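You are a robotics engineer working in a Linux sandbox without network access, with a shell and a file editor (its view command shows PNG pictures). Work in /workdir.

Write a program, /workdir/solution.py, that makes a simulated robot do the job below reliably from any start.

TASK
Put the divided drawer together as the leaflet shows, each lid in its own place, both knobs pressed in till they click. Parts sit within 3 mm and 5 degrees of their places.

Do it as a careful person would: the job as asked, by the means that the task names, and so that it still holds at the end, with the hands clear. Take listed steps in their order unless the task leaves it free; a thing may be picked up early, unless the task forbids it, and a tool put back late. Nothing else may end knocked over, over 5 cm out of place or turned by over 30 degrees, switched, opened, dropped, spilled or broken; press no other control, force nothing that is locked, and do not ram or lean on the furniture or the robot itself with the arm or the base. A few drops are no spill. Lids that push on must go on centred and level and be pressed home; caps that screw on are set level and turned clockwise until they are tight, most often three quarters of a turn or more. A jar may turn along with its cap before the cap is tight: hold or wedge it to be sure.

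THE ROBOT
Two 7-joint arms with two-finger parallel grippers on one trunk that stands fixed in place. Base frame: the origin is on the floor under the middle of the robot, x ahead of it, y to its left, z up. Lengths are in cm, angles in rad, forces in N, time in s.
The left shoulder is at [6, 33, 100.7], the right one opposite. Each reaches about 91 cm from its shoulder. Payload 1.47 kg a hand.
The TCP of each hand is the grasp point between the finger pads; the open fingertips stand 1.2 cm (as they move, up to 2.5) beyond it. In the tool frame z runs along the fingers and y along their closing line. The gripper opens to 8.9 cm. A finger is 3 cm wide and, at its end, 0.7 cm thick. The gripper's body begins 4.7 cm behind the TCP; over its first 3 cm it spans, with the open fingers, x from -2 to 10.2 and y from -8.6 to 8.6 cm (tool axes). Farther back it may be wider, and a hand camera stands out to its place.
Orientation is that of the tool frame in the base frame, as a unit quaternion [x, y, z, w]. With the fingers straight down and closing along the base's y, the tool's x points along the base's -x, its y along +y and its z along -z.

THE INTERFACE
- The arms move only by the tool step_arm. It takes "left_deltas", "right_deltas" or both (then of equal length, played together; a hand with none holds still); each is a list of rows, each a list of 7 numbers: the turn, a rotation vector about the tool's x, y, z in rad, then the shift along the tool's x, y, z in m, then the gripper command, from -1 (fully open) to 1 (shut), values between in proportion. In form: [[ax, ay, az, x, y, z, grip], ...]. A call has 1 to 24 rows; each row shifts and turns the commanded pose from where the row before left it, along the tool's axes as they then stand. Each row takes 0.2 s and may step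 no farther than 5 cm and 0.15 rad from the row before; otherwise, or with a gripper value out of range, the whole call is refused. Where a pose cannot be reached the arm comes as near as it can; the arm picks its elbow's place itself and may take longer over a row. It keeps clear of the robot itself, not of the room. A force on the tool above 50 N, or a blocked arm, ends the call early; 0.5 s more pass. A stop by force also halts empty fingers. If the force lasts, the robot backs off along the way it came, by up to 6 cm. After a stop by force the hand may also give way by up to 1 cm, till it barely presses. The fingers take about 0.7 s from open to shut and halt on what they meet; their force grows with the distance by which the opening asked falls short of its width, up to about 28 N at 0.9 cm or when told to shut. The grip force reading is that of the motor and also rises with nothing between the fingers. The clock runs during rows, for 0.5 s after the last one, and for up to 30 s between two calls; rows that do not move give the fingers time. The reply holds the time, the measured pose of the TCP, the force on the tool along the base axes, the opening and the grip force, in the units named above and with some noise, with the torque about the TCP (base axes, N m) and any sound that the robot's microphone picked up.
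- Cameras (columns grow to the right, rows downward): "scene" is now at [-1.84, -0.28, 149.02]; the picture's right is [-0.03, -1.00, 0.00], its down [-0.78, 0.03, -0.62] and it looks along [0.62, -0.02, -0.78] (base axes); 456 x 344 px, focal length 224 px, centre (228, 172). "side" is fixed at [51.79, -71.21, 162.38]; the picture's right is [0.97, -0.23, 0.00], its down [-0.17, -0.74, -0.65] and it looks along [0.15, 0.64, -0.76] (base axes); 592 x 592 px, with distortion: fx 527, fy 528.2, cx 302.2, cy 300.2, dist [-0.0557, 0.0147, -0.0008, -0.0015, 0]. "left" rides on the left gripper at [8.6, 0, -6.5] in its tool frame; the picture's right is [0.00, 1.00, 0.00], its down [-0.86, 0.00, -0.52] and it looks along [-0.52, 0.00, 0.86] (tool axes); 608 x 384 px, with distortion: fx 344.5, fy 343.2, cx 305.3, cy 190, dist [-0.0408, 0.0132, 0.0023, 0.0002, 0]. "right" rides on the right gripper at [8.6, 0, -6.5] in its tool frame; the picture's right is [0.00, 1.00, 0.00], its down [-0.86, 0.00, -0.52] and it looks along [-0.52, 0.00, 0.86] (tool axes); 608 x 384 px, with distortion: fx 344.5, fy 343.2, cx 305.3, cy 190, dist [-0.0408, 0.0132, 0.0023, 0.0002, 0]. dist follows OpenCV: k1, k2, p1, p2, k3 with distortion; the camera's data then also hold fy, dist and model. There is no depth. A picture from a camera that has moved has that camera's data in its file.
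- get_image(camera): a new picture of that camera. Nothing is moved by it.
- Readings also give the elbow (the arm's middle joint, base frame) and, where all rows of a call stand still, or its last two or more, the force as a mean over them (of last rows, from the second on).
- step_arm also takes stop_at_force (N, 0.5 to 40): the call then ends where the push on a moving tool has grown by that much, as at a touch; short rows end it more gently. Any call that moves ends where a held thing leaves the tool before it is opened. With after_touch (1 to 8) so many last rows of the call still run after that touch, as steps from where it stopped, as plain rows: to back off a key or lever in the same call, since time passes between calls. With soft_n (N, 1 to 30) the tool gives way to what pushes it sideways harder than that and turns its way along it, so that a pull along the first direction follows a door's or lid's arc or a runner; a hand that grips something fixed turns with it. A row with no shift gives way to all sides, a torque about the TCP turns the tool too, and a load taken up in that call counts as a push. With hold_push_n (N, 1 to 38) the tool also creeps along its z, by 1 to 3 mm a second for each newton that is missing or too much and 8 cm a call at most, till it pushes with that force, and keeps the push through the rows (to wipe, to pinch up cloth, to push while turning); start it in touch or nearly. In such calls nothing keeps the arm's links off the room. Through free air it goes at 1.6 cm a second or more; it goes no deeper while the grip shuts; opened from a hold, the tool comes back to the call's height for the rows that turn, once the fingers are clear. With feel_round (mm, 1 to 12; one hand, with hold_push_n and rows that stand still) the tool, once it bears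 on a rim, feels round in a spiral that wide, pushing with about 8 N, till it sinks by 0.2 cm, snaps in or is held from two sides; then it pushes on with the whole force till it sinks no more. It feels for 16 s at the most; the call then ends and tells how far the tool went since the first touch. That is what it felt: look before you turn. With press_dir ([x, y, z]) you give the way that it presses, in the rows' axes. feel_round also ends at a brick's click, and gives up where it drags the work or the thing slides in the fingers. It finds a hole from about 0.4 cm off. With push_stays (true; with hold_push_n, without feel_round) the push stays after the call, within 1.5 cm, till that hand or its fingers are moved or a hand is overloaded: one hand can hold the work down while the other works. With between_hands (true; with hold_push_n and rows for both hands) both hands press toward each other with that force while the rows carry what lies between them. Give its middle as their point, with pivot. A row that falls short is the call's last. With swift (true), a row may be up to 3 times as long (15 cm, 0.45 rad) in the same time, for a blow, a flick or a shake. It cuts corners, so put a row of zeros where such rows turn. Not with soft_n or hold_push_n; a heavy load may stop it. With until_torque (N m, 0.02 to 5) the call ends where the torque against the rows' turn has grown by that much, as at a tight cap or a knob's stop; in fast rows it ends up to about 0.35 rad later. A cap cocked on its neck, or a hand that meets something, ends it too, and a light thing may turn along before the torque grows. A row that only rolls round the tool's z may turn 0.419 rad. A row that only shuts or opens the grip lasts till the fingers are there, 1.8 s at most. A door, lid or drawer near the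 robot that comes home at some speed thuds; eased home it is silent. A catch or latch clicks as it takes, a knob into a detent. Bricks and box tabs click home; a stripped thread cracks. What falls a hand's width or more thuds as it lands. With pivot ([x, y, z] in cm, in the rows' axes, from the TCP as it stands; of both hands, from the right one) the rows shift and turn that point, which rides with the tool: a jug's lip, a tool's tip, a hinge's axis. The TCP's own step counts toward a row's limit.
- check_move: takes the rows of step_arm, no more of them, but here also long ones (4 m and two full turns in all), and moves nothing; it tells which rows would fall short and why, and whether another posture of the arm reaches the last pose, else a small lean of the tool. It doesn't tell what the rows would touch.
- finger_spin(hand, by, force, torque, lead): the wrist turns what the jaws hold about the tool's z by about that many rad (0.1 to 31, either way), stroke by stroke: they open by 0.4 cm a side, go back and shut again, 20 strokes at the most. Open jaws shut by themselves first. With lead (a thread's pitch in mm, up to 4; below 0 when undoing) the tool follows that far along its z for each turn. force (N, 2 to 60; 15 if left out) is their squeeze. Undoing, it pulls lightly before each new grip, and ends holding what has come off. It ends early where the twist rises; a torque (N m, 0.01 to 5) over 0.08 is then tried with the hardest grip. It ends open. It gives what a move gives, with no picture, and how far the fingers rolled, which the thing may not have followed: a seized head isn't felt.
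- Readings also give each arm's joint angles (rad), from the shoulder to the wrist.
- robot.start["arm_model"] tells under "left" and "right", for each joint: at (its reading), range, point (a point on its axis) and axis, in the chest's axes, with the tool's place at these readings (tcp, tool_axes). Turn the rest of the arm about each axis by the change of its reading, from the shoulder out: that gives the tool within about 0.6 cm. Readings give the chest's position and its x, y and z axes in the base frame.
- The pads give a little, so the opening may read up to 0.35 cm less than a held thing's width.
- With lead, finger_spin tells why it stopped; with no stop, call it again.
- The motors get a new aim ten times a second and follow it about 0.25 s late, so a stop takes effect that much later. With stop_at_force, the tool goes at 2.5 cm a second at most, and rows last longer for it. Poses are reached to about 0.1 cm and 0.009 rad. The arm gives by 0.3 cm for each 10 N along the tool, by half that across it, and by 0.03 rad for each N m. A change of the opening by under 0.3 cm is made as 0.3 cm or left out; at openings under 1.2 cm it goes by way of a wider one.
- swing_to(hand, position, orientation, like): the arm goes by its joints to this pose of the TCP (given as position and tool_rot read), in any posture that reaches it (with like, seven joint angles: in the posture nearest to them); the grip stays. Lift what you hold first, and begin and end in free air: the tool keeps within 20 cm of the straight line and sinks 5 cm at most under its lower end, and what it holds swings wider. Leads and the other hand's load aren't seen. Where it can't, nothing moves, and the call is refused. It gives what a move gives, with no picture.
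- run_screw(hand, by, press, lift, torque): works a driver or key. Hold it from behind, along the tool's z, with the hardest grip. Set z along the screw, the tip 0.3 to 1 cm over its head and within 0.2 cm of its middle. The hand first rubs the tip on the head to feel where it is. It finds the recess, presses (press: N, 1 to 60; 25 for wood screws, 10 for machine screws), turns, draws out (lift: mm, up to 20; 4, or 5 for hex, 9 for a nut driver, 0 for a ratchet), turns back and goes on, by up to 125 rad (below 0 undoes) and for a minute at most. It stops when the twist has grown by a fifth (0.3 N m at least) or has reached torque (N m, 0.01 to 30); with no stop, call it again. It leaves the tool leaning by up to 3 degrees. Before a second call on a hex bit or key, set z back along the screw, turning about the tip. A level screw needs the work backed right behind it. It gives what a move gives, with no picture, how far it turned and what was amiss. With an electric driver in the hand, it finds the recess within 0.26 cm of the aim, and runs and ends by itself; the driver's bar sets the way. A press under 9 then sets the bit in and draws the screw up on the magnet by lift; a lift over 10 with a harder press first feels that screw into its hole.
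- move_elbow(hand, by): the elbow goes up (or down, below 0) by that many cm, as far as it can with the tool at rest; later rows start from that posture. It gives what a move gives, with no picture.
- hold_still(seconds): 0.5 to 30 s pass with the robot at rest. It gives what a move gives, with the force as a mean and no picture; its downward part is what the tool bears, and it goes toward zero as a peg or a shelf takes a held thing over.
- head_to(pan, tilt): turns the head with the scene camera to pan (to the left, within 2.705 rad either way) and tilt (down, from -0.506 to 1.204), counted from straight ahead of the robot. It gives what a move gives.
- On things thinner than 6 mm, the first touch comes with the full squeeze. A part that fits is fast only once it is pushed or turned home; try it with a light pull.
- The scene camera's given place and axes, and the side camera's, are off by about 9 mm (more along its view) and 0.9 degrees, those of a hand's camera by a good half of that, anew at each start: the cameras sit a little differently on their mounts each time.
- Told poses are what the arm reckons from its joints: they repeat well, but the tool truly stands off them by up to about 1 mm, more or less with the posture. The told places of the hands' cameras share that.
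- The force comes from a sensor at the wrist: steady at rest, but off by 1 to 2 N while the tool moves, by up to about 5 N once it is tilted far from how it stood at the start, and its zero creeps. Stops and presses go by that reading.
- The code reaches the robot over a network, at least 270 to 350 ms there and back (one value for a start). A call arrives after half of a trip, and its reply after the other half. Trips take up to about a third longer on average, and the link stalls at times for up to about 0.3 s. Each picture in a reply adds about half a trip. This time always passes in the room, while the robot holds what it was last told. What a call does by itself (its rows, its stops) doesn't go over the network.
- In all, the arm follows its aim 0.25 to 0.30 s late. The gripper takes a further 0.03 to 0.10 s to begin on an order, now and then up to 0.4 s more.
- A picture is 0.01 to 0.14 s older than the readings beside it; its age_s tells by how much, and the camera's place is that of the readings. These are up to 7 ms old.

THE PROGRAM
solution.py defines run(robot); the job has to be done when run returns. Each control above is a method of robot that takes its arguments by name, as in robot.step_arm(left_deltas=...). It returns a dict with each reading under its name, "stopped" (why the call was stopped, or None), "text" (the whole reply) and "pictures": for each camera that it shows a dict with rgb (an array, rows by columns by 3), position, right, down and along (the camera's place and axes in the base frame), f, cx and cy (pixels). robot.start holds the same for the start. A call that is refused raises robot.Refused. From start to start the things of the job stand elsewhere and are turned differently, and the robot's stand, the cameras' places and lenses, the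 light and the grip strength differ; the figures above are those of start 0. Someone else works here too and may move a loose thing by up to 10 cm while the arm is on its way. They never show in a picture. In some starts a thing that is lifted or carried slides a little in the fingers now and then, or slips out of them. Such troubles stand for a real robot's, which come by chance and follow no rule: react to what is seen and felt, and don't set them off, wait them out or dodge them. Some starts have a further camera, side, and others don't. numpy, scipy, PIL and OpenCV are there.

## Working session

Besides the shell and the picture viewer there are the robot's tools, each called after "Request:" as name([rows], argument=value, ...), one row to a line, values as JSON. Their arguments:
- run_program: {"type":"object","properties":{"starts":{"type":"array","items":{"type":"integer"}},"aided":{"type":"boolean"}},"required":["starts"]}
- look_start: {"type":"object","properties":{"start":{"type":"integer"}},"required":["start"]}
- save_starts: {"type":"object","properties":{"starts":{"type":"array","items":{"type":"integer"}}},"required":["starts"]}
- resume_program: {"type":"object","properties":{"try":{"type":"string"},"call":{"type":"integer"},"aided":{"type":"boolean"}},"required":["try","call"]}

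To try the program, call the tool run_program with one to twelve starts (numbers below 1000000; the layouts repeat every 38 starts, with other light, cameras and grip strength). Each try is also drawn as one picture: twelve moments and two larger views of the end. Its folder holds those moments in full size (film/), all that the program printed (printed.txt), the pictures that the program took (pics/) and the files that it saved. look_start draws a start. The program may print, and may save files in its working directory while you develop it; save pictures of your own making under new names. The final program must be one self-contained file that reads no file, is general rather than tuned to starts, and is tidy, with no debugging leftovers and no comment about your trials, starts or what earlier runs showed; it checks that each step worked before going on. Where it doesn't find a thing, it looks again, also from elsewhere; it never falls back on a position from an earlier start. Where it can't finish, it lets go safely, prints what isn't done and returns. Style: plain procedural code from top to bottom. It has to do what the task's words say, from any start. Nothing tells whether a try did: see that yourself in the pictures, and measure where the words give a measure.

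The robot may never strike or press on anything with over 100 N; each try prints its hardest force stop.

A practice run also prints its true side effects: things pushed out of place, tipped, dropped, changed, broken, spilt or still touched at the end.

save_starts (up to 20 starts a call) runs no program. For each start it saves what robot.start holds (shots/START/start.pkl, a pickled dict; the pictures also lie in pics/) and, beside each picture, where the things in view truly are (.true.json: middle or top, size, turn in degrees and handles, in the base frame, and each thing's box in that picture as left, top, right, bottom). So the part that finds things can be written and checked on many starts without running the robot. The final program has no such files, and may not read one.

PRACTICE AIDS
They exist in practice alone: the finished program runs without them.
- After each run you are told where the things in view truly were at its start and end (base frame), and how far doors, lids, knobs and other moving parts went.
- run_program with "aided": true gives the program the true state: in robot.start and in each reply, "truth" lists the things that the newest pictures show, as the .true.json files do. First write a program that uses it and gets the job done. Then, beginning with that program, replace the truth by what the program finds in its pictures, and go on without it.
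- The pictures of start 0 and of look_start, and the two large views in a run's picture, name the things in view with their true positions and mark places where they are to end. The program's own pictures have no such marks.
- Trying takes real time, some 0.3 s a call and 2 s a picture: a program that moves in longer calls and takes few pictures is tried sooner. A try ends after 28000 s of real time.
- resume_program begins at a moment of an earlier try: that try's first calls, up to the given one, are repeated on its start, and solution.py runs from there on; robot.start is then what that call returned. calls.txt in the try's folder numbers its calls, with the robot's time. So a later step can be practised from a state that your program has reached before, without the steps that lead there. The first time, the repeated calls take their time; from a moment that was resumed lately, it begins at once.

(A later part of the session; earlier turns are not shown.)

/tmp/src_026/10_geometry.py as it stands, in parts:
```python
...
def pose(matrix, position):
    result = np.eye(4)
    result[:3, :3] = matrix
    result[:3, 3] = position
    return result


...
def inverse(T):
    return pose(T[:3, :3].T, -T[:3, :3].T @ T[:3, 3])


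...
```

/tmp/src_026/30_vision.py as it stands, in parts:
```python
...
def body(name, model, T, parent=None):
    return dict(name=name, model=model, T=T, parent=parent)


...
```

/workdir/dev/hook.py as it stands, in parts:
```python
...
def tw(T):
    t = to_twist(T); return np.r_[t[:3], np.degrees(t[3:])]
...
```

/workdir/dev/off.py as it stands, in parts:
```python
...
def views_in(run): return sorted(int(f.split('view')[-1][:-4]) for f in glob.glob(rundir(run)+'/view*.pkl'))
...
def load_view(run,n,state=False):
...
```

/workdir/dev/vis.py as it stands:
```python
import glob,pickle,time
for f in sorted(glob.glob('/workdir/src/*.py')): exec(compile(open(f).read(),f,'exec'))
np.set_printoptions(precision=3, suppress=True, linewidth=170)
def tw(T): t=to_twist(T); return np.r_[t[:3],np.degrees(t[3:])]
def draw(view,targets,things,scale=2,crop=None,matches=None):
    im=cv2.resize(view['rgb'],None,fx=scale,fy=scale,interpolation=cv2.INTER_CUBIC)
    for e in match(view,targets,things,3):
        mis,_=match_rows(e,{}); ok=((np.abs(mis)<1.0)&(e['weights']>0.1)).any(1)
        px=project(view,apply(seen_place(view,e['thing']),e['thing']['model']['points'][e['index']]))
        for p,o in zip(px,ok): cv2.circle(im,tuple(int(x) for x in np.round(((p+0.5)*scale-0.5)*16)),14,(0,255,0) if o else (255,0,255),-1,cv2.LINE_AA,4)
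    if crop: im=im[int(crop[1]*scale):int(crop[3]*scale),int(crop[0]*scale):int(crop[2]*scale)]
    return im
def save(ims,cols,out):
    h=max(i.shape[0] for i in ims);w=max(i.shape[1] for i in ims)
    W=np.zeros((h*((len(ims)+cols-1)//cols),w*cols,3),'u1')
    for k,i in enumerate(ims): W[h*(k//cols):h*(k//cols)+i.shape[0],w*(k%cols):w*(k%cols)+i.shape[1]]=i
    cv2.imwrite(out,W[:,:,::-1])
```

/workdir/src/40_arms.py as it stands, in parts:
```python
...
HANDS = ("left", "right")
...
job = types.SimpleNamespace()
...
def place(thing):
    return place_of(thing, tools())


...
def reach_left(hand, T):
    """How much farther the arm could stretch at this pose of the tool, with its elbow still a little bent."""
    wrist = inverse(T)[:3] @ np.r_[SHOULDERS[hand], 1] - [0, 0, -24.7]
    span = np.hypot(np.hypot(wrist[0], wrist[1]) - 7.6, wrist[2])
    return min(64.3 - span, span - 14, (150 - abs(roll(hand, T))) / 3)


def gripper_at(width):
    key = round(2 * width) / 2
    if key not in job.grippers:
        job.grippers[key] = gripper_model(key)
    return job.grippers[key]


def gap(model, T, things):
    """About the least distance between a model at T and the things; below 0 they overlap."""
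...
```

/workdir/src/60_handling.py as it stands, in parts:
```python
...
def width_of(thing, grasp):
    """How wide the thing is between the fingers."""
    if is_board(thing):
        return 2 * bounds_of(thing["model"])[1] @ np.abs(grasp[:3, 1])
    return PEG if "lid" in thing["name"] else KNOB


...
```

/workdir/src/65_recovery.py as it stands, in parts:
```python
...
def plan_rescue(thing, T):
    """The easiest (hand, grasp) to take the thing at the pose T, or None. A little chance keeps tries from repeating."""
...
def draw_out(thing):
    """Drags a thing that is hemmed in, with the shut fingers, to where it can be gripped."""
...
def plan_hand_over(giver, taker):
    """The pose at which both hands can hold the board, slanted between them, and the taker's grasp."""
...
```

```bash
cd /workdir && cat src/65_recovery.py
```

```text
# ---------------------------------------------------------------- finding what has fallen
# A fallen part may lie any way on anything. A guess at how it lies is a row of six numbers:
# x, y, the height of its lowest corner over the table, and its yaw, pitch and roll.

DIRECTIONS = 12


def fresh_edges(view, known):
    """For each direction, a sharp and a blunt map of the edges that no known thing accounts for."""
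    (gx, gy), covered = view["slopes"], covered_mask(view, []) > 0
    pixels, normals = (np.vstack(part) for part in zip(*[edge_points(view, thing, known)[1:] for thing in known]))
    columns, rows = np.round(pixels).astype(int).T
    sharp, blunt = [], []
    for angle in np.arange(DIRECTIONS) * np.pi / DIRECTIONS:
        c, s = np.cos(angle), np.sin(angle)
        across, lengthwise = np.linalg.norm(gx * c + gy * s, axis=2), np.linalg.norm(gx * s - gy * c, axis=2)
        crest = across >= cv2.dilate(across, stroke_kernel(c, s, 1))
        old = np.zeros_like(across)
        old[rows, columns] = np.abs(normals @ [c, s]) > 0.9
        edges = np.clip((across - 2 * lengthwise) / (4 * view["noise"]) - 0.3, 0, 1) * crest
        edges = cv2.dilate(edges * (1 - 0.75 * cv2.dilate(old, np.ones((5, 5)))), stroke_kernel(c, s, 1))
        edges = cv2.filter2D(edges, -1, stroke_kernel(-s, c, 4) / stroke_kernel(-s, c, 4).sum())
        for maps, reach in ((sharp, 2), (blunt, 9)):
            spread = np.max([cv2.dilate(edges, stroke_kernel(c, s, k)) * (1 - k / (reach + 1)) for k in range(reach)], 0)
            maps.append(np.pad(np.where(covered, 0.25, spread)[3:-3, 3:-3], 3, constant_values=0.25))
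    return np.array(sharp), np.array(blunt)


def stroke_kernel(dx, dy, reach):
    kernel = np.zeros((2 * reach + 1, 2 * reach + 1), np.uint8)
    for k in np.arange(-reach, reach + 0.1, 0.5):
        kernel[reach + round(k * dy), reach + round(k * dx)] = 1
    return kernel


def guessed_poses(guesses, half):
    axes = Rotation.from_euler("ZYX", guesses[:, 3:], degrees=True).as_matrix()
    return axes, np.c_[guesses[:, :2], TABLE + np.abs(guesses[:, 2]) + np.abs(axes[:, 2]) @ half]


def outline_scores(views, maps, half, axes, middles):
    """How well the edges of a block with these half sizes lie on the maps' edges, at each of many poses."""
    kinds = [(axis, np.insert(signs, axis, 0)) for axis in np.flatnonzero(half > 1) for signs in itertools.product((-1, 1), repeat=2)]
    signs = np.array([sign for _, sign in kinds])
    points = np.array([(sign + np.outer(np.linspace(-0.85, 0.85, 6), np.eye(3)[axis])) * half for axis, sign in kinds])
    weights, total, count = np.array([half[axis] ** 0.3 for axis, _ in kinds]), 0, 0
    for view, edges in zip(views, maps):
        back = inverse(camera_of(view))
        turned, centres = back[:3, :3] @ axes, apply(back, middles)
        pixels = project(view, points.reshape(-1, 3) @ turned.transpose(0, 2, 1) + centres[:, None]).reshape(-1, *points.shape[:2], 2)
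        along = pixels[:, :, -1] - pixels[:, :, 0]
        direction = np.round(np.arctan2(along[..., 0], -along[..., 1]) * DIRECTIONS / np.pi).astype(int) % DIRECTIONS
        pixels = np.clip(pixels + 0.5, 0, np.array(edges.shape[:0:-1]) - 1).astype(int)
        eyes = -(centres[:, None] @ turned)
        seen = (eyes * signs > half * np.abs(signs)).any(2) * weights
        total += (edges[direction[..., None], pixels[..., 1], pixels[..., 0]].mean(2) * seen).sum(1)
        count += seen.sum(1)
    return total / count


def likely_poses(views, sharp, blunt, half, last, radius):
    """Poses of a block that fell near the pose `last`, found by improving many random guesses."""
    random = np.random.default_rng(int(job.reading["time_s"]))

    def scores(guesses, maps):
        return np.concatenate([outline_scores(views, maps, half, *guessed_poses(part, half))
                               for part in np.array_split(guesses, len(guesses) // 2000 + 1)])

    count = 100000
    guesses = random.normal([*last[:2, 3], 0, heading(last), 0, 0], [radius, radius, 3.5, 4 * radius, 12, 0], (count, 6))
    guesses[:, 5] = random.uniform(-90, 90, count)
    on_table, flat = random.random((2, count)) < 0.4
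    guesses[on_table, 2] = guesses[flat, 4] = 0
    guesses[flat, 5] = 90 * (random.random(flat.sum()) < 0.7)
    best = scores(guesses, blunt)
    for keep, rounds, maps, pace in ((4000, 12, blunt, 1.0), (800, 40, blunt, 0.6), (150, 120, sharp, 0.3)):
        guesses = guesses[np.argsort(-best)[:keep]]
        best = scores(guesses, maps)
        for _ in range(rounds):
            steps = pace * random.standard_t(3, guesses.shape) * [3, 0.6, 1, 2, 5, 14] * (random.random(guesses.shape) < 0.4)
            yaws = np.radians(guesses[:, 3:4])
            steps[:, :2] = steps[:, :2] * np.cos(yaws) + steps[:, 1::-1] * [-1, 1] * np.sin(yaws)
            new = scores(guesses + steps, maps)
            guesses, best = guesses + steps * (new > best)[:, None], np.maximum(new, best)
    found = []
    for k in np.argsort(-best):
        T = pose(*[part[0] for part in guessed_poses(guesses[k:k + 1], half)])
        if len(found) < 6 and all(distance(T, other) > 0.7 for other in found):
            found.append(T)
    return found


def fit_block(views, thing, block, known):
    """Fits the thing in each of the ways that it could fill the block, and returns the best of these copies."""
    middle, ahead, copies = bounds_of(thing["model"])[0], place(thing)[:3, 0], []
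    for flip in (np.eye(4), turn(x=180), turn(y=180), turn(z=180)):
        copy = body(thing["name"], thing["model"], block @ flip @ shift(*-middle))
        if copy["T"][:3, 0] @ ahead > 0 and copy["T"][2, 2] > -0.6:
            fit(views, [copy], [copy] + known, [(copy, [0.3, 0.3, 0.3, 3, 1.5, 1.5])], (5, 3, 2))
            copies.append(copy)
    return max(copies, key=lambda copy: copy["seen"] * (copy["support"] - 0.4), default=None)


def spot_fallen(views, thing, radius):
    """A copy of the thing as it lies in the views, or None."""
    (middle, half), last = bounds_of(thing["model"]), place(thing)
    known = [other for other in others(thing) if not other.get("missing") and not chain(other)[1]]
    sharp, blunt = zip(*[fresh_edges(view, known) for view in views])
    straight_down = [level(last, TABLE + z) @ shift(*middle) for z in (0, RACK_FLOOR, FLOOR)]
    found = []
    for block in likely_poses(views, sharp, blunt, half, last, radius) + straight_down + [last @ shift(*middle)]:
        copy = fit_block(views, thing, block, known)
        if copy is None or apply(copy["T"], thing["model"]["corners"])[:, 2].min() < TABLE - 0.4:
            continue
        score = outline_scores(views, sharp, half, copy["T"][None, :3, :3], apply(copy["T"], [middle]))[0]
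        note("  fallen?", score, copy["support"], copy["seen"], gap(copy["model"], copy["T"], known), tw(copy["T"]))
        if score > 0.42 and copy["support"] > 0.55 and -0.4 < gap(copy["model"], copy["T"], known):
            found.append((score + copy["support"], copy))
    return max(found, key=lambda entry: entry[0])[1] if found else None


def find_fallen(thing, radius):
    """Looks for a part round the place where it was last known to be. Tells whether it was found."""
    last = place(thing)
    centre = last[:3, 3] * [1, 1, 0] + [0, 0, TABLE + 2]
    hand = nearer_hand(centre)
    views = [view for yaw, lean in ((0, 12), (70, -18), (-70, -18))
             for view in look_at(hand, centre, 28 + 2 * radius, bearing(hand, centre) / 2 + yaw, lean)]
    copy = views and spot_fallen(views, thing, radius)
    if not copy:
        return False
    note("FOUND", thing["name"], tw(copy["T"]), "from", tw(last))
    T = copy["T"]
    if not thing["parent"] or distance(T, last) > 0.6 or angle_between(T, last) > 4:
        standing = [level(T, z) for z in (TABLE, TABLE + RACK_FLOOR) if abs(T[2, 3] - z) < 0.25 and angle_between(T, level(T, z)) < 2.5]
        thing["T"], thing["parent"], thing["fallen"], thing["astray"] = (standing + [T])[0], None, not standing, False
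        thing.pop("rest", None)
    return True


# ---------------------------------------------------------------- taking up what has fallen

def grip_places(thing, step):
    """How far from its middle a board may be gripped, without turning in the fingers by its weight."""
    half = bounds_of(thing["model"])[1]
    most = min(half[0] - 1.3, 290 / np.prod(half))
    return np.linspace(-most, most, 2 * int(most / step) + 1)


def rescue_grasps(hand, thing):
    """Ways to grip a fallen thing. A board may also be taken by its top and its foot, best where hand_over likes it."""
    if not is_board(thing):
        return grasps_of(thing)
    (middle, half), face, grasps = bounds_of(thing["model"]), np.sign(place(thing)[2, 1]), []
    lying, handy = shift(*middle) @ turn(x=-90 * (face or 1)), -3.2 * face * np.sign(SHOULDERS[hand][1])
    for along, yaw, tilt in itertools.product(grip_places(thing, 1.4), (0, 180), (0, 15, 30, -15, -30)):
        corner = 1.55 * np.sin(np.radians(abs(tilt)))
        for depth in (3.0, 1.6):
            tips = middle + [along, 0, half[2] - depth]
            grasps.append((abs(tilt) / 8 + abs(along) / 4 + 3 - depth, pinch(2 * half[1], tips, yaw, tilt)))
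        for depth in (2 * half[1] + 0.7, 2 * half[1] - 0.15, min(1.4 * half[1], 0.8)):
            tips = [along, 0, half[1] - depth + corner]
            grasps.append((4 + abs(tilt) / 8 + abs(along - handy) / 4 + 1.5 / depth, lying @ pinch(2 * half[2], tips, yaw, tilt)))
    return grasps


def plan_rescue(thing, T):
    """The easiest (hand, grasp) to take the thing at the pose T, or None. A little chance keeps tries from repeating."""
    options, random = [], np.random.default_rng(int(job.reading["time_s"]))
    for hand in free_hands():
        for cost, grasp in rescue_grasps(hand, thing):
            target = T @ grasp
            slant = np.degrees(np.arccos(np.clip(-target[2, 2], -1, 1)))
            spare = slant < 55 and min(reach_left(hand, shift(z=z) @ target) for z in (0, 4))
            if spare > 0:
                cost += max(0, 2 - spare) + (slant / 20) ** 2 + abs(roll(hand, target)) / 120 + 0.7 * random.random()
                options.append((cost, hand, grasp))
    for _, hand, grasp in sorted(options, key=lambda option: option[0])[:400]:
        width = width_of(thing, grasp)
        if room(T @ grasp, width + 1.6, [thing]) > 0.1 and room(T @ grasp, width, [thing]) > 0.08:
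            return hand, grasp
    return None


def draw_out(thing):
    """Drags a thing that is hemmed in, with the shut fingers, to where it can be gripped."""
    here, model, rest = place(thing), thing["model"], others(thing)
    middle, half = bounds_of(model)
    top = apply(here, middle) + [0, 0, min(half / (np.abs(here[2, :3]) + 1e-3))]
    contacts = [(tilt / 8 + abs(yaw) / 90, inverse(here) @ pinch(0, top + [0, 0, 0.025 * tilt], yaw, tilt))
                for yaw in range(-90, 91, 30) for tilt in (0, 15, 30)]
    ways = sorted((apply(turn(z=heading(here) + yaw), [1, 0, 0]) for yaw in range(0, 360, 90)), key=lambda way: way[0])
    margin, nearest = min(0, gap(model, here, rest)) - 0.2, min(top[0] - 0.5, job.things["holder"]["T"][0, 3] + 1)
    for length, way in itertools.product((3, 5, 7, 9, 11), ways):
        poses = [here] + line(here, shift(*(length * way)) @ here, 1.0)
        if top[0] + length * way[0] > nearest and all(gap(model, T, rest) > margin for T in poses):
            stroke = plan_stroke(thing, poses, contacts, 0.1, 0)
            if stroke and plan_rescue(thing, poses[-1]):
                note("DRAW OUT", thing["name"], stroke[0], length * way)
                set_opening(stroke[0], 0)
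                thing["missing"] = True
                drag(*stroke, poses, 14)
                set_opening(stroke[0], OPEN)
                thing["T"] = poses[-1]
                return
    raise Setback(f"the {thing['name']} lies where it cannot be gripped")


def plan_hand_over(giver, taker):
    """The pose at which both hands can hold the board, slanted between them, and the taker's grasp."""
    thing, side = held_by(giver), np.sign(SHOULDERS[giver][1])
    hold, (middle, half) = inverse(thing["T"]), bounds_of(thing["model"])
    ahead, giving = 90 + 90 * side * np.sign(hold[1, 2]), [body("gripper", gripper_at(opening(giver) + 1), hold)]
    meetings = [shift(job.things["holder"]["T"][0, 3] + x, -side * y, TABLE + 21) @ turn(z=side * yaw) @ turn(x=side * 45)
                @ turn(z=ahead) for x in (4, 0, -4) for y in (0, 8, 16) for yaw in (45, 30, 15)]
    options = []
    for along, yaw in itertools.product(grip_places(thing, 0.9), (0, 180)):
        grasp = pinch(2 * half[1], middle + [along, 0, half[2] - 2.5], yaw)
        cost = abs(along) + 30 * max(0, 1.2 - gap(gripper_at(2 * half[1] + 2), grasp, giving))
        for meeting in meetings:
            T = meeting @ shift(*(-middle - [(hold[0, 3] + grasp[0, 3]) / 2, 0, 0]))
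            options.append((cost + 2 * max(0, 6 - min(reach_left(giver, T @ hold), reach_left(taker, T @ grasp))), T, grasp))
    return min(options, key=lambda option: option[0])[1:]


def hand_over(giver):
    """Passes a board that is held by its edges to the other hand, which takes it by its faces. Returns that hand."""
    thing, taker = held_by(giver), HANDS[giver == "left"]
    (meeting, grasp), hold = plan_hand_over(giver, taker), inverse(thing["T"])
    note("HAND OVER", giver, tw(meeting), tw(hold), tw(grasp), reach_left(giver, meeting @ hold), reach_left(taker, meeting @ grasp))
    travel(giver, meeting @ hold)
    job.busy, views = None, [look(giver)]
    travel(taker, place(thing) @ grasp @ shift(z=-7))
    before = place(thing)
    refine(views + [look(taker)], [thing], [(thing, [0.4, 0.4, 0.05, 0.5, 0.3, 3])], (12, 8, 5, 3, 2))
    note("  seen", tw(inverse(before) @ place(thing)), thing["support"])
    grip(taker, thing, grasp)
    withdraw(giver)
    park(giver)
    return taker


def put_down(hand):
    """Stands the held part on a free spot, from where it can be taken anew."""
    thing = held_by(hand)
    if is_board(thing) and abs(thing["T"][1, 2]) > 0.5:
        hand = hand_over(hand)
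    grasp = inverse(thing["T"])
    for goals in (thing.get("goals"), ()):
        for spot in itertools.chain.from_iterable(free_spots(thing)):
            if (min(reach_left(hand, shift(z=z) @ spot @ grasp) for z in (0, 4)) > 0.5
                    and room(spot @ grasp, opening(hand) + 1.0) > 0.05 and can_go_on(thing, spot, goals)):
                note("PUT DOWN", thing["name"], hand, tw(spot))
                set_down(hand, spot)
                thing["missing"] = True
                return
    raise Setback(f"there is no spot to set the {thing['name']} down")


def clear_hands(wanted=()):
    """Puts down what the hands hold, unless it is wanted and still sits in the fingers as it was taken."""
    for hand in HANDS:
        thing = held_by(hand)
        if thing and not (thing["name"] in wanted and thing["ready"]):
            put_down(hand)


def search_for(thing):
    if "knob" in thing["name"]:
        return thing["parent"] is job.things["holder"] and find_again(thing["parent"], "holder")
    if "lid" in thing["name"]:
        return find_again(thing, "lid", False) or find_fallen(thing, 4) or find_again(thing, "lid")
    return find_fallen(thing, 4) or find_fallen(thing, 8)


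def find_part(thing):
    """Looks for a part that is not where it was thought to be, and stands it on the table if it has fallen."""
    for _ in range(6):
        if thing.get("missing"):
            if not search_for(thing) and thing["parent"] is None:
                raise Setback(f"the {thing['name']} was not found")
            thing["missing"], thing["searched"] = False, True
        if not thing.get("fallen"):
            return
        plan = plan_rescue(thing, place(thing))
        if plan:
            note("STAND UP", thing["name"], plan[0], width_of(thing, plan[1]), tw(plan[1]))
            take(plan[0], thing, plan[1])
            put_down(plan[0])
        else:
            draw_out(thing)
    raise Setback(f"the {thing['name']} could not be stood up")
```

```bash
cd /workdir && cat dev/off.py && cat dev/hook.py && cat src/90_run.py
```

```text
import sys,glob,json,pickle,time
from PIL import Image
exec(open('/workdir/dev/vis.py').read())
exec(open('/workdir/dev/hook.py').read().replace("pickle.dump(dict(hand","(dict(hand"))
DEV['out']=sys.stdout
class R_: start={}; Refused=Exception
begin(R_())
def rundir(run): return glob.glob(f'/workdir/runs/{run}*')[0]
def views_in(run): return sorted(int(f.split('view')[-1][:-4]) for f in glob.glob(rundir(run)+'/view*.pkl'))
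def set_hands(hands,op=None):
    r=dict(job.reading)
    for h,T in hands.items():
        r[h+'_position']=T[:3,3]; r[h+'_tool_rot']=Rotation.from_matrix(T[:3,:3]).as_quat(); r[h+'_gripper_width']=8.88
    if op: r[op[0]+'_gripper_width']=op[1]
    job.reading=r
def load_view(run,n,state=False):
    d=pickle.load(open(rundir(run)+f'/view{n:03d}.pkl','rb')); h=d['hand']
    f=[g[:-5] for g in sorted(glob.glob(rundir(run)+f'/pics/*_{h}.json')) if np.abs(np.array(json.load(open(g))['position'])-d['told'][:3,3]).max()<1e-3]
    f=f[min(len(f)-1,sum(1 for m in views_in(run) if m<n and len(f)>1 and np.abs(pickle.load(open(rundir(run)+f'/view{m:03d}.pkl','rb'))['told'][:3,3]-d['told'][:3,3]).max()<1e-3))]
    pic=json.load(open(f+'.json')); pic['rgb']=np.array(Image.open(f+'.png').convert('RGB'))
    set_hands(d['hands'],(h,d['opening']))
    if state:
        job.things={}; job.mounts[h]['T']=d['mount']
        for name,(T,p) in d['things'].items():
            m=None
            if 'rack' in name:
                half,slots=RACKS[name.split()[0]]; m=rack_model([(y,thickness(model_for(k))) for k,y,_ in slots],half)
            add(name,T,p,m)
        for t in job.things.values():
            if t['parent'] and t['parent'] not in HANDS: t['parent']=job.things[t['parent']]
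    v=make_view(pic,job.mounts[h],d['hands'],h,[body('fingers',gripper_at(d['opening'])['fingers'],np.eye(4),h)])
    v['hands']=d['hands']
    if state and 'error' in d: v['error']['T']=d['error']
    return v
def overlay(run,ns,cols=2,scale=1.2,out='/workdir/v/a.png'):
    ims=[]
    for n in ns:
        v=load_view(run,n,True); T=list(job.things.values()); im=draw(v,T,T,scale); cv2.putText(im,str(n),(4,16),0,.6,(255,255,0),2); ims.append(im)
    save(ims,cols,out)
# ---- development hooks (not part of the final program)
import pickle, time, os
np.set_printoptions(precision=3, suppress=True, linewidth=200)
def tw(T):
    t = to_twist(T); return np.r_[t[:3], np.degrees(t[3:])]
DEV = dict(calls=0, t0=time.process_time())
def note(*a):
    print(f"[{DEV['calls']}]", *[round(float(x), 3) if isinstance(x, (float, np.floating)) else np.array(x) if isinstance(x, list) else x for x in a], file=DEV.get('out') or open('log.txt', 'a'))
class Counting:
    def __init__(s, r): s._r = r; s.start = r.start; s.Refused = r.Refused
    def __getattr__(s, n):
        f = getattr(s._r, n)
        def g(**k):
            DEV['calls'] += 1
            r = f(**k)
            if r.get('stopped'): note('STOP', n, r['stopped'][:150])
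            t = r.get('text', '')
            for h in HANDS:
                if (h + '_deltas' in k or k.get('hand') == h) and h + '_elbow' in r:
                    print(DEV['calls'], n, h, np.round(r[h + '_position']), np.round(r[h + '_joint angles'], 2), np.round(r[h + '_elbow']), file=open('joints.txt', 'a'))
            for l in t.split('\n'):
                if 'out of reach' in l or 'sound' in l.lower() or 'click' in l.lower() or 'thud' in l.lower() or 'heard' in l.lower(): note('SOUND', l[:200])
            return r
        return g
def things_state():
    return {n: (t['T'].copy(), t['parent']['name'] if isinstance(t['parent'], dict) else t['parent']) for n, t in job.things.items()}
_look = look
def dump_view(v):
    pickle.dump(dict(hand=v['hand'], told=v['told'], hands=v['hands'], mount=v['mount']['T'], error=v['error']['T'], opening=v['opening'], things=things_state()), open(f"view{v['n']:03d}.pkl", 'wb'))
def look(hand):
    v = _look(hand); v['n'] = DEV['calls']; v['opening'] = opening(hand)
    dump_view(v)
    return v
_refine = refine
def refine(views, *a, **k):
    r = _refine(views, *a, **k)
    for v in views:
        if 'n' in v: dump_view(v)
    return r
def checkpoint(name):
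    d = {k: v for k, v in job.__dict__.items() if k not in ('robot', 'reading', 'models', 'grippers')}
    pickle.dump((DEV['calls'], d), open(f'ck_{name}.pkl', 'wb')); note('CHECKPOINT', name, 'cpu', time.process_time() - DEV['t0'], 'robot time', job.reading['time_s'])
def restore(robot, path):
    begin(robot)
    n, d = pickle.load(open(path, 'rb')); job.__dict__.update(d); DEV['calls'] = n
    for t in job.things.values():
        if 'rack' not in t['name']: t['model'] = model_for(t['name'])
def show(*names):
    for n, t in job.things.items():
        if not names or n in names: note('   ', n, tw(place(t)), round(t.get('support', -1), 2))

_begin = begin
def begin(robot):
    _begin(robot if isinstance(robot, Counting) or not hasattr(robot, 'step_arm') else Counting(robot))
# ---------------------------------------------------------------- the job

def begin(robot):
    job.__dict__.clear()
    job.robot, job.reading, job.busy = robot, robot.start, None
    job.grips = {hand: -1.0 for hand in HANDS}
    job.mounts = {hand: dict(body("mount", None, np.eye(4)), rest=np.eye(4)) for hand in HANDS}
    job.offsets = {hand: [] for hand in HANDS}
    job.models, job.grippers, job.things = make_models(), {}, {}


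def back_off():
    """Lifts the hands slowly out of what they were doing, sees if they still hold their parts, and parks them."""
    for hand in sorted(HANDS, key=lambda hand: hand != job.busy):
        if hand != job.busy and distance(tool(hand), parking(hand)) < 3:
            continue
        thing, start = held_by(hand), tool(hand)
        nudge(hand, [0, 0, max(0, TABLE + 12 - lowest(hand, start))], pace=0.5, rest=3, stop_at_force=20)
        if thing and opening(hand) < 0.3:
            thing["T"], thing["parent"], thing["missing"] = start @ thing["T"], None, True
        park(hand)
        if not held_by(hand):
            set_opening(hand, OPEN)


def recover():
    """Takes up what has fallen and finds the drawer anew. Its sides are checked too, until the back holds them."""
    back_off()
    for thing in job.things.values():
        if thing["parent"] is None:
            find_part(thing)
    if "home" not in job.things.get("bottom", {}):
        return
    if len(drawer_parts()) == 1:
        return lay_bottom()
    find_drawer()
    for name in SIDES:
        if is_placed(job.things[name]) and not is_placed(job.things["back"]):
            inspect(nearer_hand(place(job.things[name])[:3, 3]), job.things[name], ["bottom"])


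def insist(step, *arguments):
    """Does a step; after a setback, backs off, finds the drawer anew and tries again."""
    for attempt in range(8):
        try:
            if attempt:
                recover()
            return step(*arguments)
        except Setback as setback:
            note("SETBACK", setback)
            trouble = setback
    raise trouble


def give_up(trouble):
    left = [name for name, thing in job.things.items() if name not in ("bottom", "holder", "leaflet") and "rack" not in name
            and (not is_placed(thing) or "knob" in name and not thing.get("clicked"))]
    print(f"Not finished: {trouble}. Not in place: {', '.join(left) or 'all parts'}.")
    try:
        back_off()
        clear_hands()
        back_off()
    except (Setback, job.robot.Refused) as setback:
        print(f"The hands could not be cleared: {setback}.")


def build():
    for hand in HANDS:
        insist(unwind, hand)
    for hand in HANDS:
        insist(find_rack, hand)
    insist(find_leaflet)
    for hand in HANDS:
        insist(calibrate, hand)
    insist(measure_leaflet)
    insist(find_loose_parts)
    checkpoint("survey")
    insist(lay_bottom)
    checkpoint("bottom")
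    finish()


def finish():
    for _ in range(20):
        if open_steps():
            insist(put_next)
            checkpoint(f"s{len(drawer_parts()) - 2}")
    if open_steps():
        raise Setback("the sides do not stay on the bottom")
    insist(push_drawer_back)
    face = MIDDLE - INNER_DEPTH / 2 - FRONT_WALL
    for _ in KNOBS:
        knob = insist(put_in, KNOBS, [shift(face - KNOB_COLLAR, y, HOLE_HEIGHT) for y in (PITCH, -PITCH)], ["front"])
        insist(press_knob, knob)
        knob["clicked"] = True
        checkpoint(f"s{len(drawer_parts()) - 2}")
    insist(back_off)


def run(robot):
    begin(robot)
    try:
        build()
        print("The drawer is put together.")
    except (Setback, robot.Refused) as trouble:
        give_up(trouble)
```

```bash
cd /workdir && cat src/60_handling.py
```

```text
# ---------------------------------------------------------------- taking and carrying

def nudge(hand, *offsets, pace=0.15, rest=2, **options):
    """Shifts the tool by each of the offsets (base axes) from where it is, whatever it bears on."""
    return move(hand, *[shift(*offset) @ tool(hand) for offset in offsets], pace=pace, rest=rest, **options)


def touch(hand, offset, push=3.0, pace=0.15):
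    """Moves by the offset until something pushes back. Tells whether it did."""
    stopped = nudge(hand, offset, pace=pace, rest=0, stop_at_force=push)
    if stopped and "left the tool" in stopped:
        raise Setback("the part left the fingers")
    return bool(stopped)


def pinch(width, tips, yaw=0.0, tilt=0.0):
    """The tool's pose with the middle of its fingertips at `tips`."""
    return shift(*tips) @ pointing(yaw, tilt) @ shift(z=-fingertip(width))


def width_of(thing, grasp):
    """How wide the thing is between the fingers."""
    if is_board(thing):
        return 2 * bounds_of(thing["model"])[1] @ np.abs(grasp[:3, 1])
    return PEG if "lid" in thing["name"] else KNOB


def grasps_of(thing):
    """Ways to grip a thing, as (cost, tool pose in the thing's frame)."""
    model = thing["model"]
    if "lid" in thing["name"]:
        return [(tilt / 6 + 0.3 * (yaw % 90 > 0), turn(z=yaw) @ pinch(
            PEG, [0.025 * tilt, 0, LID_TOP + 0.25 + 1.55 * np.sin(np.radians(tilt))], 0, tilt))
            for yaw in range(0, 360, 15) for tilt in (0, 10, 18, 26, 34, 42)]
    if "knob" in thing["name"]:
        return [(tilt / 6 + abs(lean) / 20, turn(x=lean) @ pinch(KNOB, [-0.1, 0, 0], 0, tilt) @ shift(z=1.1))
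                for tilt in (6, 12, 20, 28) for lean in (0, 15, 30, -15)]
    middle, half = bounds_of(model)
    return [(abs(tilt) / 8 + abs(along) / 2 + 3.3 - depth,
             pinch(2 * half[1], middle + [along, 0, half[2] - depth / 2], yaw, tilt) @ shift(z=depth / 2))
            for yaw in (0, 180) for tilt in (0, 8, 15, 22, 30, -8, -15, -22, -30)
            for along in (0, -2.5, 2.5) for depth in (3.3, 2.5, 1.8)]


def plan_grasp(thing, goals, rise, margin=0.0):
    """The easiest (cost, hand, grasp, goal) that can take the thing, raise it and set it at one of the goals."""
    here, options = place(thing), []
    for hand, (cost, grasp), goal in itertools.product(HANDS, grasps_of(thing), goals):
        spare = min(reach_left(hand, shift(z=z) @ T @ grasp) for T, z in ((here, 0), (here, 3), (goal, 0), (goal, rise)))
        if spare > margin:
            cost += max(0, 2 - spare) + max(abs(roll(hand, T @ grasp)) for T in (here, goal)) / 120
            options.append((cost, hand, grasp, goal))
    for option in sorted(options, key=lambda option: option[0])[:150]:
        _, _, grasp, goal = option
        width = width_of(thing, grasp)
        if (room(here @ grasp, width + 1.6, [thing]) > 0.1 + margin / 2 * is_board(thing)
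                and room(goal @ grasp, width + 0.8, [thing]) > 0.08):
            return option
    return None


def play_of(thing):
    """How far a thing may be off along and about its own axes, where it rests or is held."""
    held = thing["parent"] in HANDS
    if thing.get("fallen"):
        return [0.2, 0.2, 0.2, 1, 1, 1]
    if "knob" in thing["name"]:
        return [0.08, 0.04, 0.02, 0.01, 1.5, 0.5] if held else [0.03, 0.03, 0.01, 0.01, 0.2, 0.3]
    if "lid" in thing["name"]:
        return [0.2, 0.2, 0.15, 0.8, 0.8, 5] if held else ON_TABLE
    if held:
        return [0.1, 0.04, 0.01, 0.03, 0.03, 0.03]
    return [0.4, 0.2, 0.05, 0.4, 0.1, 0.5] if thing["parent"] else [0.5, 0.5, 0.02, 0.1, 0.05, 2]


def is_board(thing):
    return "lid" not in thing["name"] and "knob" not in thing["name"]


def level(T, z):
    return shift(T[0, 3], T[1, 3], z) @ turn(z=heading(T))


def centred(T, thing):
    """A pose in the tool's frame, as the flat pads square it up."""
    middle, axes = bounds_of(thing["model"])[0], T[:3, :3]
    if is_board(thing):
        across = axes[:, np.argmax(np.abs(axes[1]))]
        axes = rotation(np.cross(across * np.sign(across[1]), [0, 1, 0])) @ axes
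    elif "knob" in thing["name"]:
        axes = rotation(np.cross(axes[:, 0], axes[:, 0] * [1, 0, 1])) @ axes
    return pose(axes, apply(T, middle) * [1, 0, 1] - axes @ middle)


def fit_in_hand(view, thing, T, reaches=(3, 2)):
    """Fits a held thing near a pose in the tool's frame: how well it then agrees with the picture, and its pose."""
    copy = body(thing["name"], thing["model"], T, thing["parent"])
    play = [0.03, 0.03, 0.06, 0.03, 0.15, 0.1] if is_board(thing) else play_of(thing)
    fit([view], [copy], [copy], [(copy, play)], reaches)
    return copy["detail"], copy["T"]


def follow_slide(view, thing):
    """Tells whether a held thing has sunk in the fingers since it was last seen, and if so notes by how much."""
    last, down = thing["seen in hand"], -view["hands"][thing["parent"]][2, :3]
    tries = [fit_in_hand(view, thing, shift(*(drop * down)) @ last) for drop in np.arange(0, 1.3, 0.12)]
    quality, T = max(tries, key=lambda entry: entry[0] - 0.08 * distance(entry[1], last))
    sunk = (T - last)[:3, 3] @ down
    note("  in hand", round(tries[0][0], 2), round(quality, 2), sunk)
    if quality < tries[0][0] + 0.12 or sunk < 0.22:
        return False
    note("SLID", thing["name"], tw(inverse(last) @ T))
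    thing["T"], thing["seen in hand"] = shift(*(sunk * down)) @ thing["T"], T
    return True


def way_out(thing):
    """The shifts that free a thing from what holds it."""
    T = place(thing)
    if "knob" in thing["name"]:
        return [apply(turn(y=-3, z=heading(T)), [-2, 0, 0])]
    if "side" in thing["name"] and thing.get("astray") and not thing.get("fallen"):
        outward = 1.2 * np.sign(thing["home"][1, 3]) * T[:3, 1]
        return [outward, outward + [0, 0, 2.4]]
    return [[0, 0, 6.4 if thing.get("astray") else 2.4]]


def grip(hand, thing, grasp):
    """Brings the open fingers over the thing and closes them on it."""
    width, target = width_of(thing, grasp), place(thing) @ grasp
    set_opening(hand, width + 1.6)
    go(hand, target @ shift(z=-3.5), rest=1)
    if move(hand, target, pace=0.5, stop_at_force=6):
        move(hand, target @ shift(z=-4), pace=1)
        raise Setback(f"the fingers met something at the {thing['name']}")
    set_opening(hand, 0)
    play(hand, [], rest=2)
    note("gripped", opening(hand), job.reading[hand + "_grasp_force"], force(hand))
    if abs(opening(hand) - width) > 0.35:
        set_opening(hand, width + 1.6)
        move(hand, target @ shift(z=-4), pace=1)
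        raise Setback(f"the fingers did not close on the {thing['name']}")
    thing["T"], thing["parent"] = centred(inverse(tool(hand)) @ place(thing), thing), hand


def take(hand, thing, grasp):
    """Grips the thing, after a last look at it from just above, and lifts it."""
    stand = thing["parent"]
    set_opening(hand, OPEN)
    travel(hand, lifted(hand, shift(z=5) @ place(thing) @ grasp, 0))
    before = place(thing)
    free = [(thing, play_of(thing))]
    if stand is job.things["holder"]:
        stand["rest"] = level(stand["T"], TABLE)
        free.append((stand, [1, 1, 0.01, 0.02, 0.02, 2]))
    elif stand is job.things["bottom"]:
        free += [entry for entry in drawer_play() if entry[0] is not thing]
    refine([look(hand)], [mover for mover, _ in free], free, (8, 5, 3, 2))
    note("take", thing["name"], hand, tw(inverse(before) @ place(thing)), thing["support"], thing["detail"], thing["seen"])
    thing["missing"] = True
    doubtful = is_board(thing) and not thing.pop("searched", False) and thing["detail"] < 0.6
    if thing["support"] < 0.5 or doubtful:
        raise Setback(f"the {thing['name']} is not where it was")
    grip(hand, thing, grasp)
    _, thing["seen in hand"] = fit_in_hand(look(hand), thing, thing["T"], (7, 4, 3, 2))
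    note("  first", _, tw(inverse(thing["T"]) @ thing["seen in hand"]))
    way = way_out(thing)
    thing["missing"] = thing["astray"] = thing["fallen"] = thing["ready"] = False
    thing.pop("rest", None)
    if nudge(hand, *way, pace=0.4, rest=0, stop_at_force=15):
        raise Setback(f"the {thing['name']} does not come free")


def withdraw(hand):
    """Opens the fingers a little and draws them back, clear of what they held."""
    set_opening(hand, opening(hand) + 1.0)
    back = tool(hand) @ shift(z=-5)
    if move(hand, back, pace=0.8):
        move(hand, back, pace=0.8)
    set_opening(hand, OPEN)


def let_go(hand, parent=None):
    thing = held_by(hand)
    thing["T"], thing["parent"] = (inverse(place(parent)) if parent else np.eye(4)) @ place(thing), parent
    withdraw(hand)


def is_same(found, thing):
    """Whether a lid that was spotted has the wood of this one."""
    return "lid" not in thing["name"] or min(lids(), key=lambda lid: np.linalg.norm(lid["colour"] - found["colour"])) is thing


def find_again(thing, kind, everywhere=True):
    """Looks for a thing on the mat where it last lay, and then all over the table. Tells whether it was found."""
    last = place(thing)[:3, 3] * [1, 1, 0] + [0, 0, TABLE]
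    hand = job.busy if job.busy in free_hands() and np.linalg.norm(last - SHOULDERS[job.busy]) < 75 else nearer_hand(last)
    nearby = ((view, last) for yaw in (0, 45) for view in look_at(hand, last, 36, bearing(hand, last) / 2 + yaw))
    for view, target in itertools.chain(nearby, table_views() if everywhere else []):
        found = [other for other in spot_things(view, kind, target, 18, thing) if is_same(other, thing)]
        if found:
            thing["T"], thing["parent"] = min(found, key=lambda other: distance(other["T"], place(thing)))["T"], None
            thing["astray"] = thing["fallen"] = False
            return True
    return False


# ---------------------------------------------------------------- step 1: the bottom

def drawer_site():
    """Where the drawer is built: between the knobs' holder and the left rack, with its front to the robot."""
    holder, rack = job.things["holder"], job.things["left rack"]
    left, right = rack["T"][1, 3] + rack["model"]["low"][1], holder["T"][1, 3] + holder["model"]["high"][1]
    return shift(holder["T"][0, 3] + 4.5, (left + right) / 2 + 0.3, TABLE)


def work_area():
    return body("work area", solid([box((-13, 20), (-15.3, 15.3), (0, 7))], spacing=1.0), drawer_site())


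def free_spots(thing):
    """Poses on the table, outside the work area, where the thing could be set down.

    Those near the drawer come first, those near the table's edge last.
    """
    site, holder, model = drawer_site()[:3, 3], job.things["holder"]["T"][0, 3], thing["model"]
    left, right = (job.things[hand + " rack"]["T"][1, 3] for hand in HANDS)
    spots = grid((holder - 6, holder + 18), (right - 21, left + 17.5), TABLE - model["low"][2], 1.5)
    obstacles = others(thing) + [work_area()]
    for spot in sorted(spots, key=lambda spot: np.linalg.norm((spot - site) * [2, 1, 0]) + 50 * (spot[0] < holder - 2)):
        for yaw in (0, 90) if is_board(thing) else (0,):
            T = shift(*spot) @ turn(z=yaw)
            corners = apply(T, model["corners"])
            if (corners[:, 0].min() > holder - 7 and right - 24 < corners[:, 1].min() and corners[:, 1].max() < left + 20.5
                    and gap(model, T, obstacles) > (1.4 if is_board(thing) else 2.0)):
                yield [T @ turn(z=angle) for angle in range(0, 360, 180 if is_board(thing) else 90)]


def can_go_on(thing, spot, goals):
    """Whether a hand could take the thing from the spot to one of the goals."""
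    return not goals or plan_grasp(dict(thing, T=spot, parent=None), goals, 7, 0.7)


def set_down(hand, spot):
    """Lowers the held part till the table bears it, however it has slid in the fingers, and lets it go."""
    thing = held_by(hand)
    travel(hand, shift(z=4) @ spot @ inverse(thing["T"]))
    touch(hand, [0, 0, -4.8], 6, pace=0.22)
    note("  down", thing["name"], tw(inverse(spot) @ place(thing)), load(hand))
    thing["T"] = inverse(tool(hand)) @ level(place(thing), spot[2, 3])
    let_go(hand)


def set_aside(thing, goals=()):
    """Moves a part to a free spot: out of the way, or to where the other hand can take it on to the goals."""
    for spots in free_spots(thing):
        plan = plan_grasp(thing, spots, 3)
        if plan and can_go_on(thing, plan[3], goals):
            _, hand, grasp, spot = plan
            note("aside", thing["name"], hand, tw(spot), plan[0])
            take(hand, thing, grasp)
            set_down(hand, spot)
            return
    raise Setback(f"there is no spot to set the {thing['name']} down")


def bottom_fits(poses, margin=0.5):
    """Whether the bottom, led through the poses, stays on the table and clear of everything else."""
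    bottom = job.things["bottom"]
    edge, rest = drawer_site()[0, 3] - 15, others(bottom)
    margin = min(margin, gap(bottom["model"], bottom["T"], rest) - 0.1)
    edge = min(edge, apply(bottom["T"], bottom["model"]["corners"])[:, 0].min() - 0.1)
    return all(apply(T, bottom["model"]["corners"])[:, 0].min() > edge and gap(bottom["model"], T, rest) > margin
               for T in reversed(poses))


def plan_stroke(thing, poses, contacts, margin, width=OPEN):
    """The easiest (hand, tool pose in the thing's frame) among the contacts that can go through the poses."""
    options = []
    for hand, (cost, contact) in itertools.product(free_hands(), contacts):
        spare = min(reach_left(hand, T @ contact) for T in (poses[0], poses[-1], shift(z=3) @ poses[0]))
        if spare > 0:
            options.append((cost + max(0, 3 - spare) + 0.5 * (hand != job.busy), hand, contact))
    for _, hand, contact in sorted(options, key=lambda option: option[0])[:12]:
        if all(gap(gripper_at(width), T @ contact, others(thing)) > margin for T in poses[::2] + poses[-1:]):
            return hand, contact
    return None


def plan_drag(goal):
    """A drag of the bottom in a straight line, with the open fingers pressed on its top."""
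    start = job.things["bottom"]["T"]
    poses = [start] + line(start, pose(start[:3, :3], goal), 2.0)
    contacts = [(tilt / 8 + np.hypot(x, y) / 4 + abs(wrap(yaw)) / 90, shift(x, y) @ turn(z=yaw - heading(start)) @
                 pinch(OPEN, [0, 0, FLOOR + 1.55 * np.sin(np.radians(tilt))], 0, tilt))
                for x, y in ((0, 0), (0, 6), (0, -6)) for yaw in range(-90, 91, 30) for tilt in (0, 12, 24, 36)]
    stroke = bottom_fits(poses, 0.2) and plan_stroke(job.things["bottom"], poses, contacts, 0.5)
    return stroke and (*stroke, poses)


def plan_turn(start, angle):
    """A turn of the bottom, with the open fingers pushing near one end of a long edge."""
    for side in (1, -1):
        pivot = shift(y=-21 * side * np.sign(angle))
        poses = [start @ pivot @ turn(z=a) @ inverse(pivot) for a in np.linspace(0, angle, int(abs(angle) / 2.5) + 2)]
        tips = [side * (BOTTOM_HALF[0] + 1.5), 7 * side * np.sign(angle), 0.35]
        contacts = [(0, pinch(OPEN, tips, yaw)) for yaw in (0, 180)]
        stroke = plan_stroke(job.things["bottom"], [start @ shift(x=0.7 * side)] + poses, contacts, 0.4)
        if stroke and bottom_fits(poses[::2] + poses[-1:]):
            yield (*stroke, [start @ shift(x=0.7 * side)] + poses)


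def drag(hand, contact, poses, push=22):
    """Presses the fingertips on a thing and leads it from the first pose to the last."""
    travel(hand, shift(z=2.2) @ poses[0] @ contact, rest=0)
    if not touch(hand, [0, 0, -2.8], 4, pace=0.25):
        raise Setback("the fingers found nothing to drag")
    play(hand, [], rest=3, hold_push_n=push)
    way = (poses[-1] - poses[0])[:3, 3]
    nudge(hand, way * (1 + 0.4 / np.linalg.norm(way)), pace=0.6, rest=1, hold_push_n=push)
    nudge(hand, [0, 0, 2], pace=0.7, rest=0)


def push_bottom(hand, contact, poses):
    travel(hand, shift(z=1.5) @ poses[0] @ contact, rest=0)
    if move(hand, poses[0] @ contact, pace=0.3, stop_at_force=4):
        raise Setback("the bottom is not where it was")
    move(hand, *[T @ contact for T in poses[1:]], pace=0.6, rest=1, stop_at_force=12)
    move(hand, poses[-1] @ inverse(poses[1]) @ poses[0] @ contact, shift(z=2) @ tool(hand), pace=0.7)


def next_stroke(site):
    """The next push or drag that brings the bottom nearer to the site.

    It is turned the way that avoids its "barred" heading, at which the rack and the holder leave the least room.
    """
    bottom = job.things["bottom"]
    start, barred = bottom["T"], bottom.get("barred", -72)
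    wanted = -((heading(start) - barred) % 180 + barred)
    if abs(wanted) > 2:
        middle = site[:3, 3] + [5, -1, 0]
        spots = sorted(around(middle, 6, TABLE, 2), key=lambda spot: np.linalg.norm(spot - start[:3, 3]))
        for most in (24, 16, 9, 5):
            angle = np.clip(wanted, -most, most)
            turns = list(plan_turn(start, angle)) or list(plan_turn(start, 0.65 * angle) if abs(angle) > 15 else [])
            if turns:
                return push_bottom, min(turns, key=lambda stroke: np.linalg.norm(stroke[2][-1][:3, 3] - middle))
            for spot in spots:
                there = pose(start[:3, :3], spot)
                if distance(there, start) > 1.5 and bottom_fits([there], 1.0) and any(plan_turn(there, angle)):
                    plan = plan_drag(spot)
                    if plan:
                        return drag, plan
        if abs(wanted) > 15:
            bottom["barred"] = (heading(start) + 3 * np.sign(wanted)) % 180 - 180
    else:
        for goal in (site[:3, 3], site[:3, 3] + [6, 0, 0], [start[0, 3], site[1, 3], TABLE]):
            plan = np.linalg.norm(goal - start[:3, 3]) > 0.3 and plan_drag(goal)
            if plan:
                return drag, plan
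    raise Setback("the bottom is hemmed in")


def lay_bottom():
    """Brings the bottom to the site, square to the racks, since it is too wide to be lifted."""
    bottom, site = job.things["bottom"], drawer_site()
    clear_hands()
    for lid in lids():
        find_part(lid)
        if gap(lid["model"], lid["T"], [work_area()]) < 0.3:
            set_aside(lid)
    for _ in range(36):
        if not find_again(bottom, "bottom"):
            raise Setback("the bottom was not found")
        bottom["T"] = level(bottom["T"], TABLE) @ turn(z=wrap(heading(bottom["T"]), 180) - heading(bottom["T"]))
        note("bottom at", tw(inverse(site) @ bottom["T"]), "cpu", time.process_time() - DEV["t0"])
        if abs(heading(bottom["T"])) < 2.5 and (np.abs(bottom["T"][:2, 3] - site[:2, 3]) < [0.8, 0.6]).all():
            bottom["home"] = np.eye(4)
            return
        stroke, plan = next_stroke(site)
        note("stroke", stroke.__name__, plan[0], tw(inverse(site) @ plan[2][-1]))
        stroke(*plan)
        bottom["T"] = plan[2][-1]
    raise Setback("the bottom could not be brought to its place")
```

```bash
cd /workdir && cat > dev/t17.py <<'EOF'
exec(open('/workdir/dev/off.py').read())
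cases=(('027_start201',227,[59.444,39.11,76.582,-0.924,-126.93,126.613]),('027_start202',288,[45.766,42.813,76.47,0.163,93.429,-153.628]),('027_start208',240,[62.108,37.72,76.223,-0.16,-50.733,-172.686]))
for run,n,t in cases:
    vs=[m for m in views_in(run) if m<=n][-1:]; load_view(run,vs[0],True); job.reading['time_s']=5; job.busy='left'
    b=job.things['back']; b['fallen']=True; t0=time.time()
    b['T']=pose(Rotation.from_rotvec(np.radians(t[3:])).as_matrix(),t[:3]); b['parent']=None
    p=plan_rescue(b,place(b)); print(run,tw(place(b)),p and (p[0],width_of(b,p[1]),tw(p[1])),time.time()-t0)
    set_opening=drag=lambda *a:None
    if not p:
        try:
            draw_out(b); p=plan_rescue(b,place(b)); print(p[0],width_of(b,p[1]),tw(p[1]),time.time()-t0)
        except Setback as e:
            print(e,time.time()-t0); continue
    if width_of(b,p[1])>3:
        b['T'],b['parent']=inverse(p[1]),p[0]; job.reading[p[0]+'_gripper_width']=6; o=HANDS[p[0]=='left']
        M,g=plan_hand_over(p[0],o); print('  ',tw(M),tw(g),reach_left(p[0],M@p[1]),reach_left(o,M@g),gap(gripper_at(3),g,[body('g',gripper_at(7),p[1])]),time.time()-t0)
EOF
timeout 500 python3 dev/t17.py
```

```text
027_start201 [  59.444   39.11    76.582   -0.924 -126.93   126.613] None 0.6413869857788086
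[0] DRAW OUT back left [-3.     0.048  0.   ]
left 6.0000000000000036 [  11.9     -0.833    3.      -0.    -127.279 -127.279] 1.1758427619934082
   [  58.179    3.589   92.879   -8.36    63.501 -153.306] [ -0.     -0.      5.989   0.    180.      0.   ] 20.854253122210828 10.332546924119093 1.4333060108555342 1.3167922496795654
027_start202 [  45.766   42.813   76.47     0.163   93.429 -153.628] None 0.7999944686889648
[0] DRAW OUT back left [-3.    -0.006  0.   ]
left 6.000000000000004 [  12.439   -2.013    3.      15.703 -119.274 -119.274] 1.848034143447876
   [  40.881    5.898   92.879  -21.697   52.382 -126.462] [ -0.     -0.      5.989   0.    180.      0.   ] 11.421303526139695 13.971273091118732 4.327811007377434 1.9938230514526367
027_start208 [  62.108   37.72    76.223   -0.16   -50.733 -172.686] None 0.454042911529541
[0] DRAW OUT back left [-5.     0.001  0.   ]
left 1.100000000000004 [ 11.9    -0.      6.889   0.    180.      0.   ] 2.57089900970459
```

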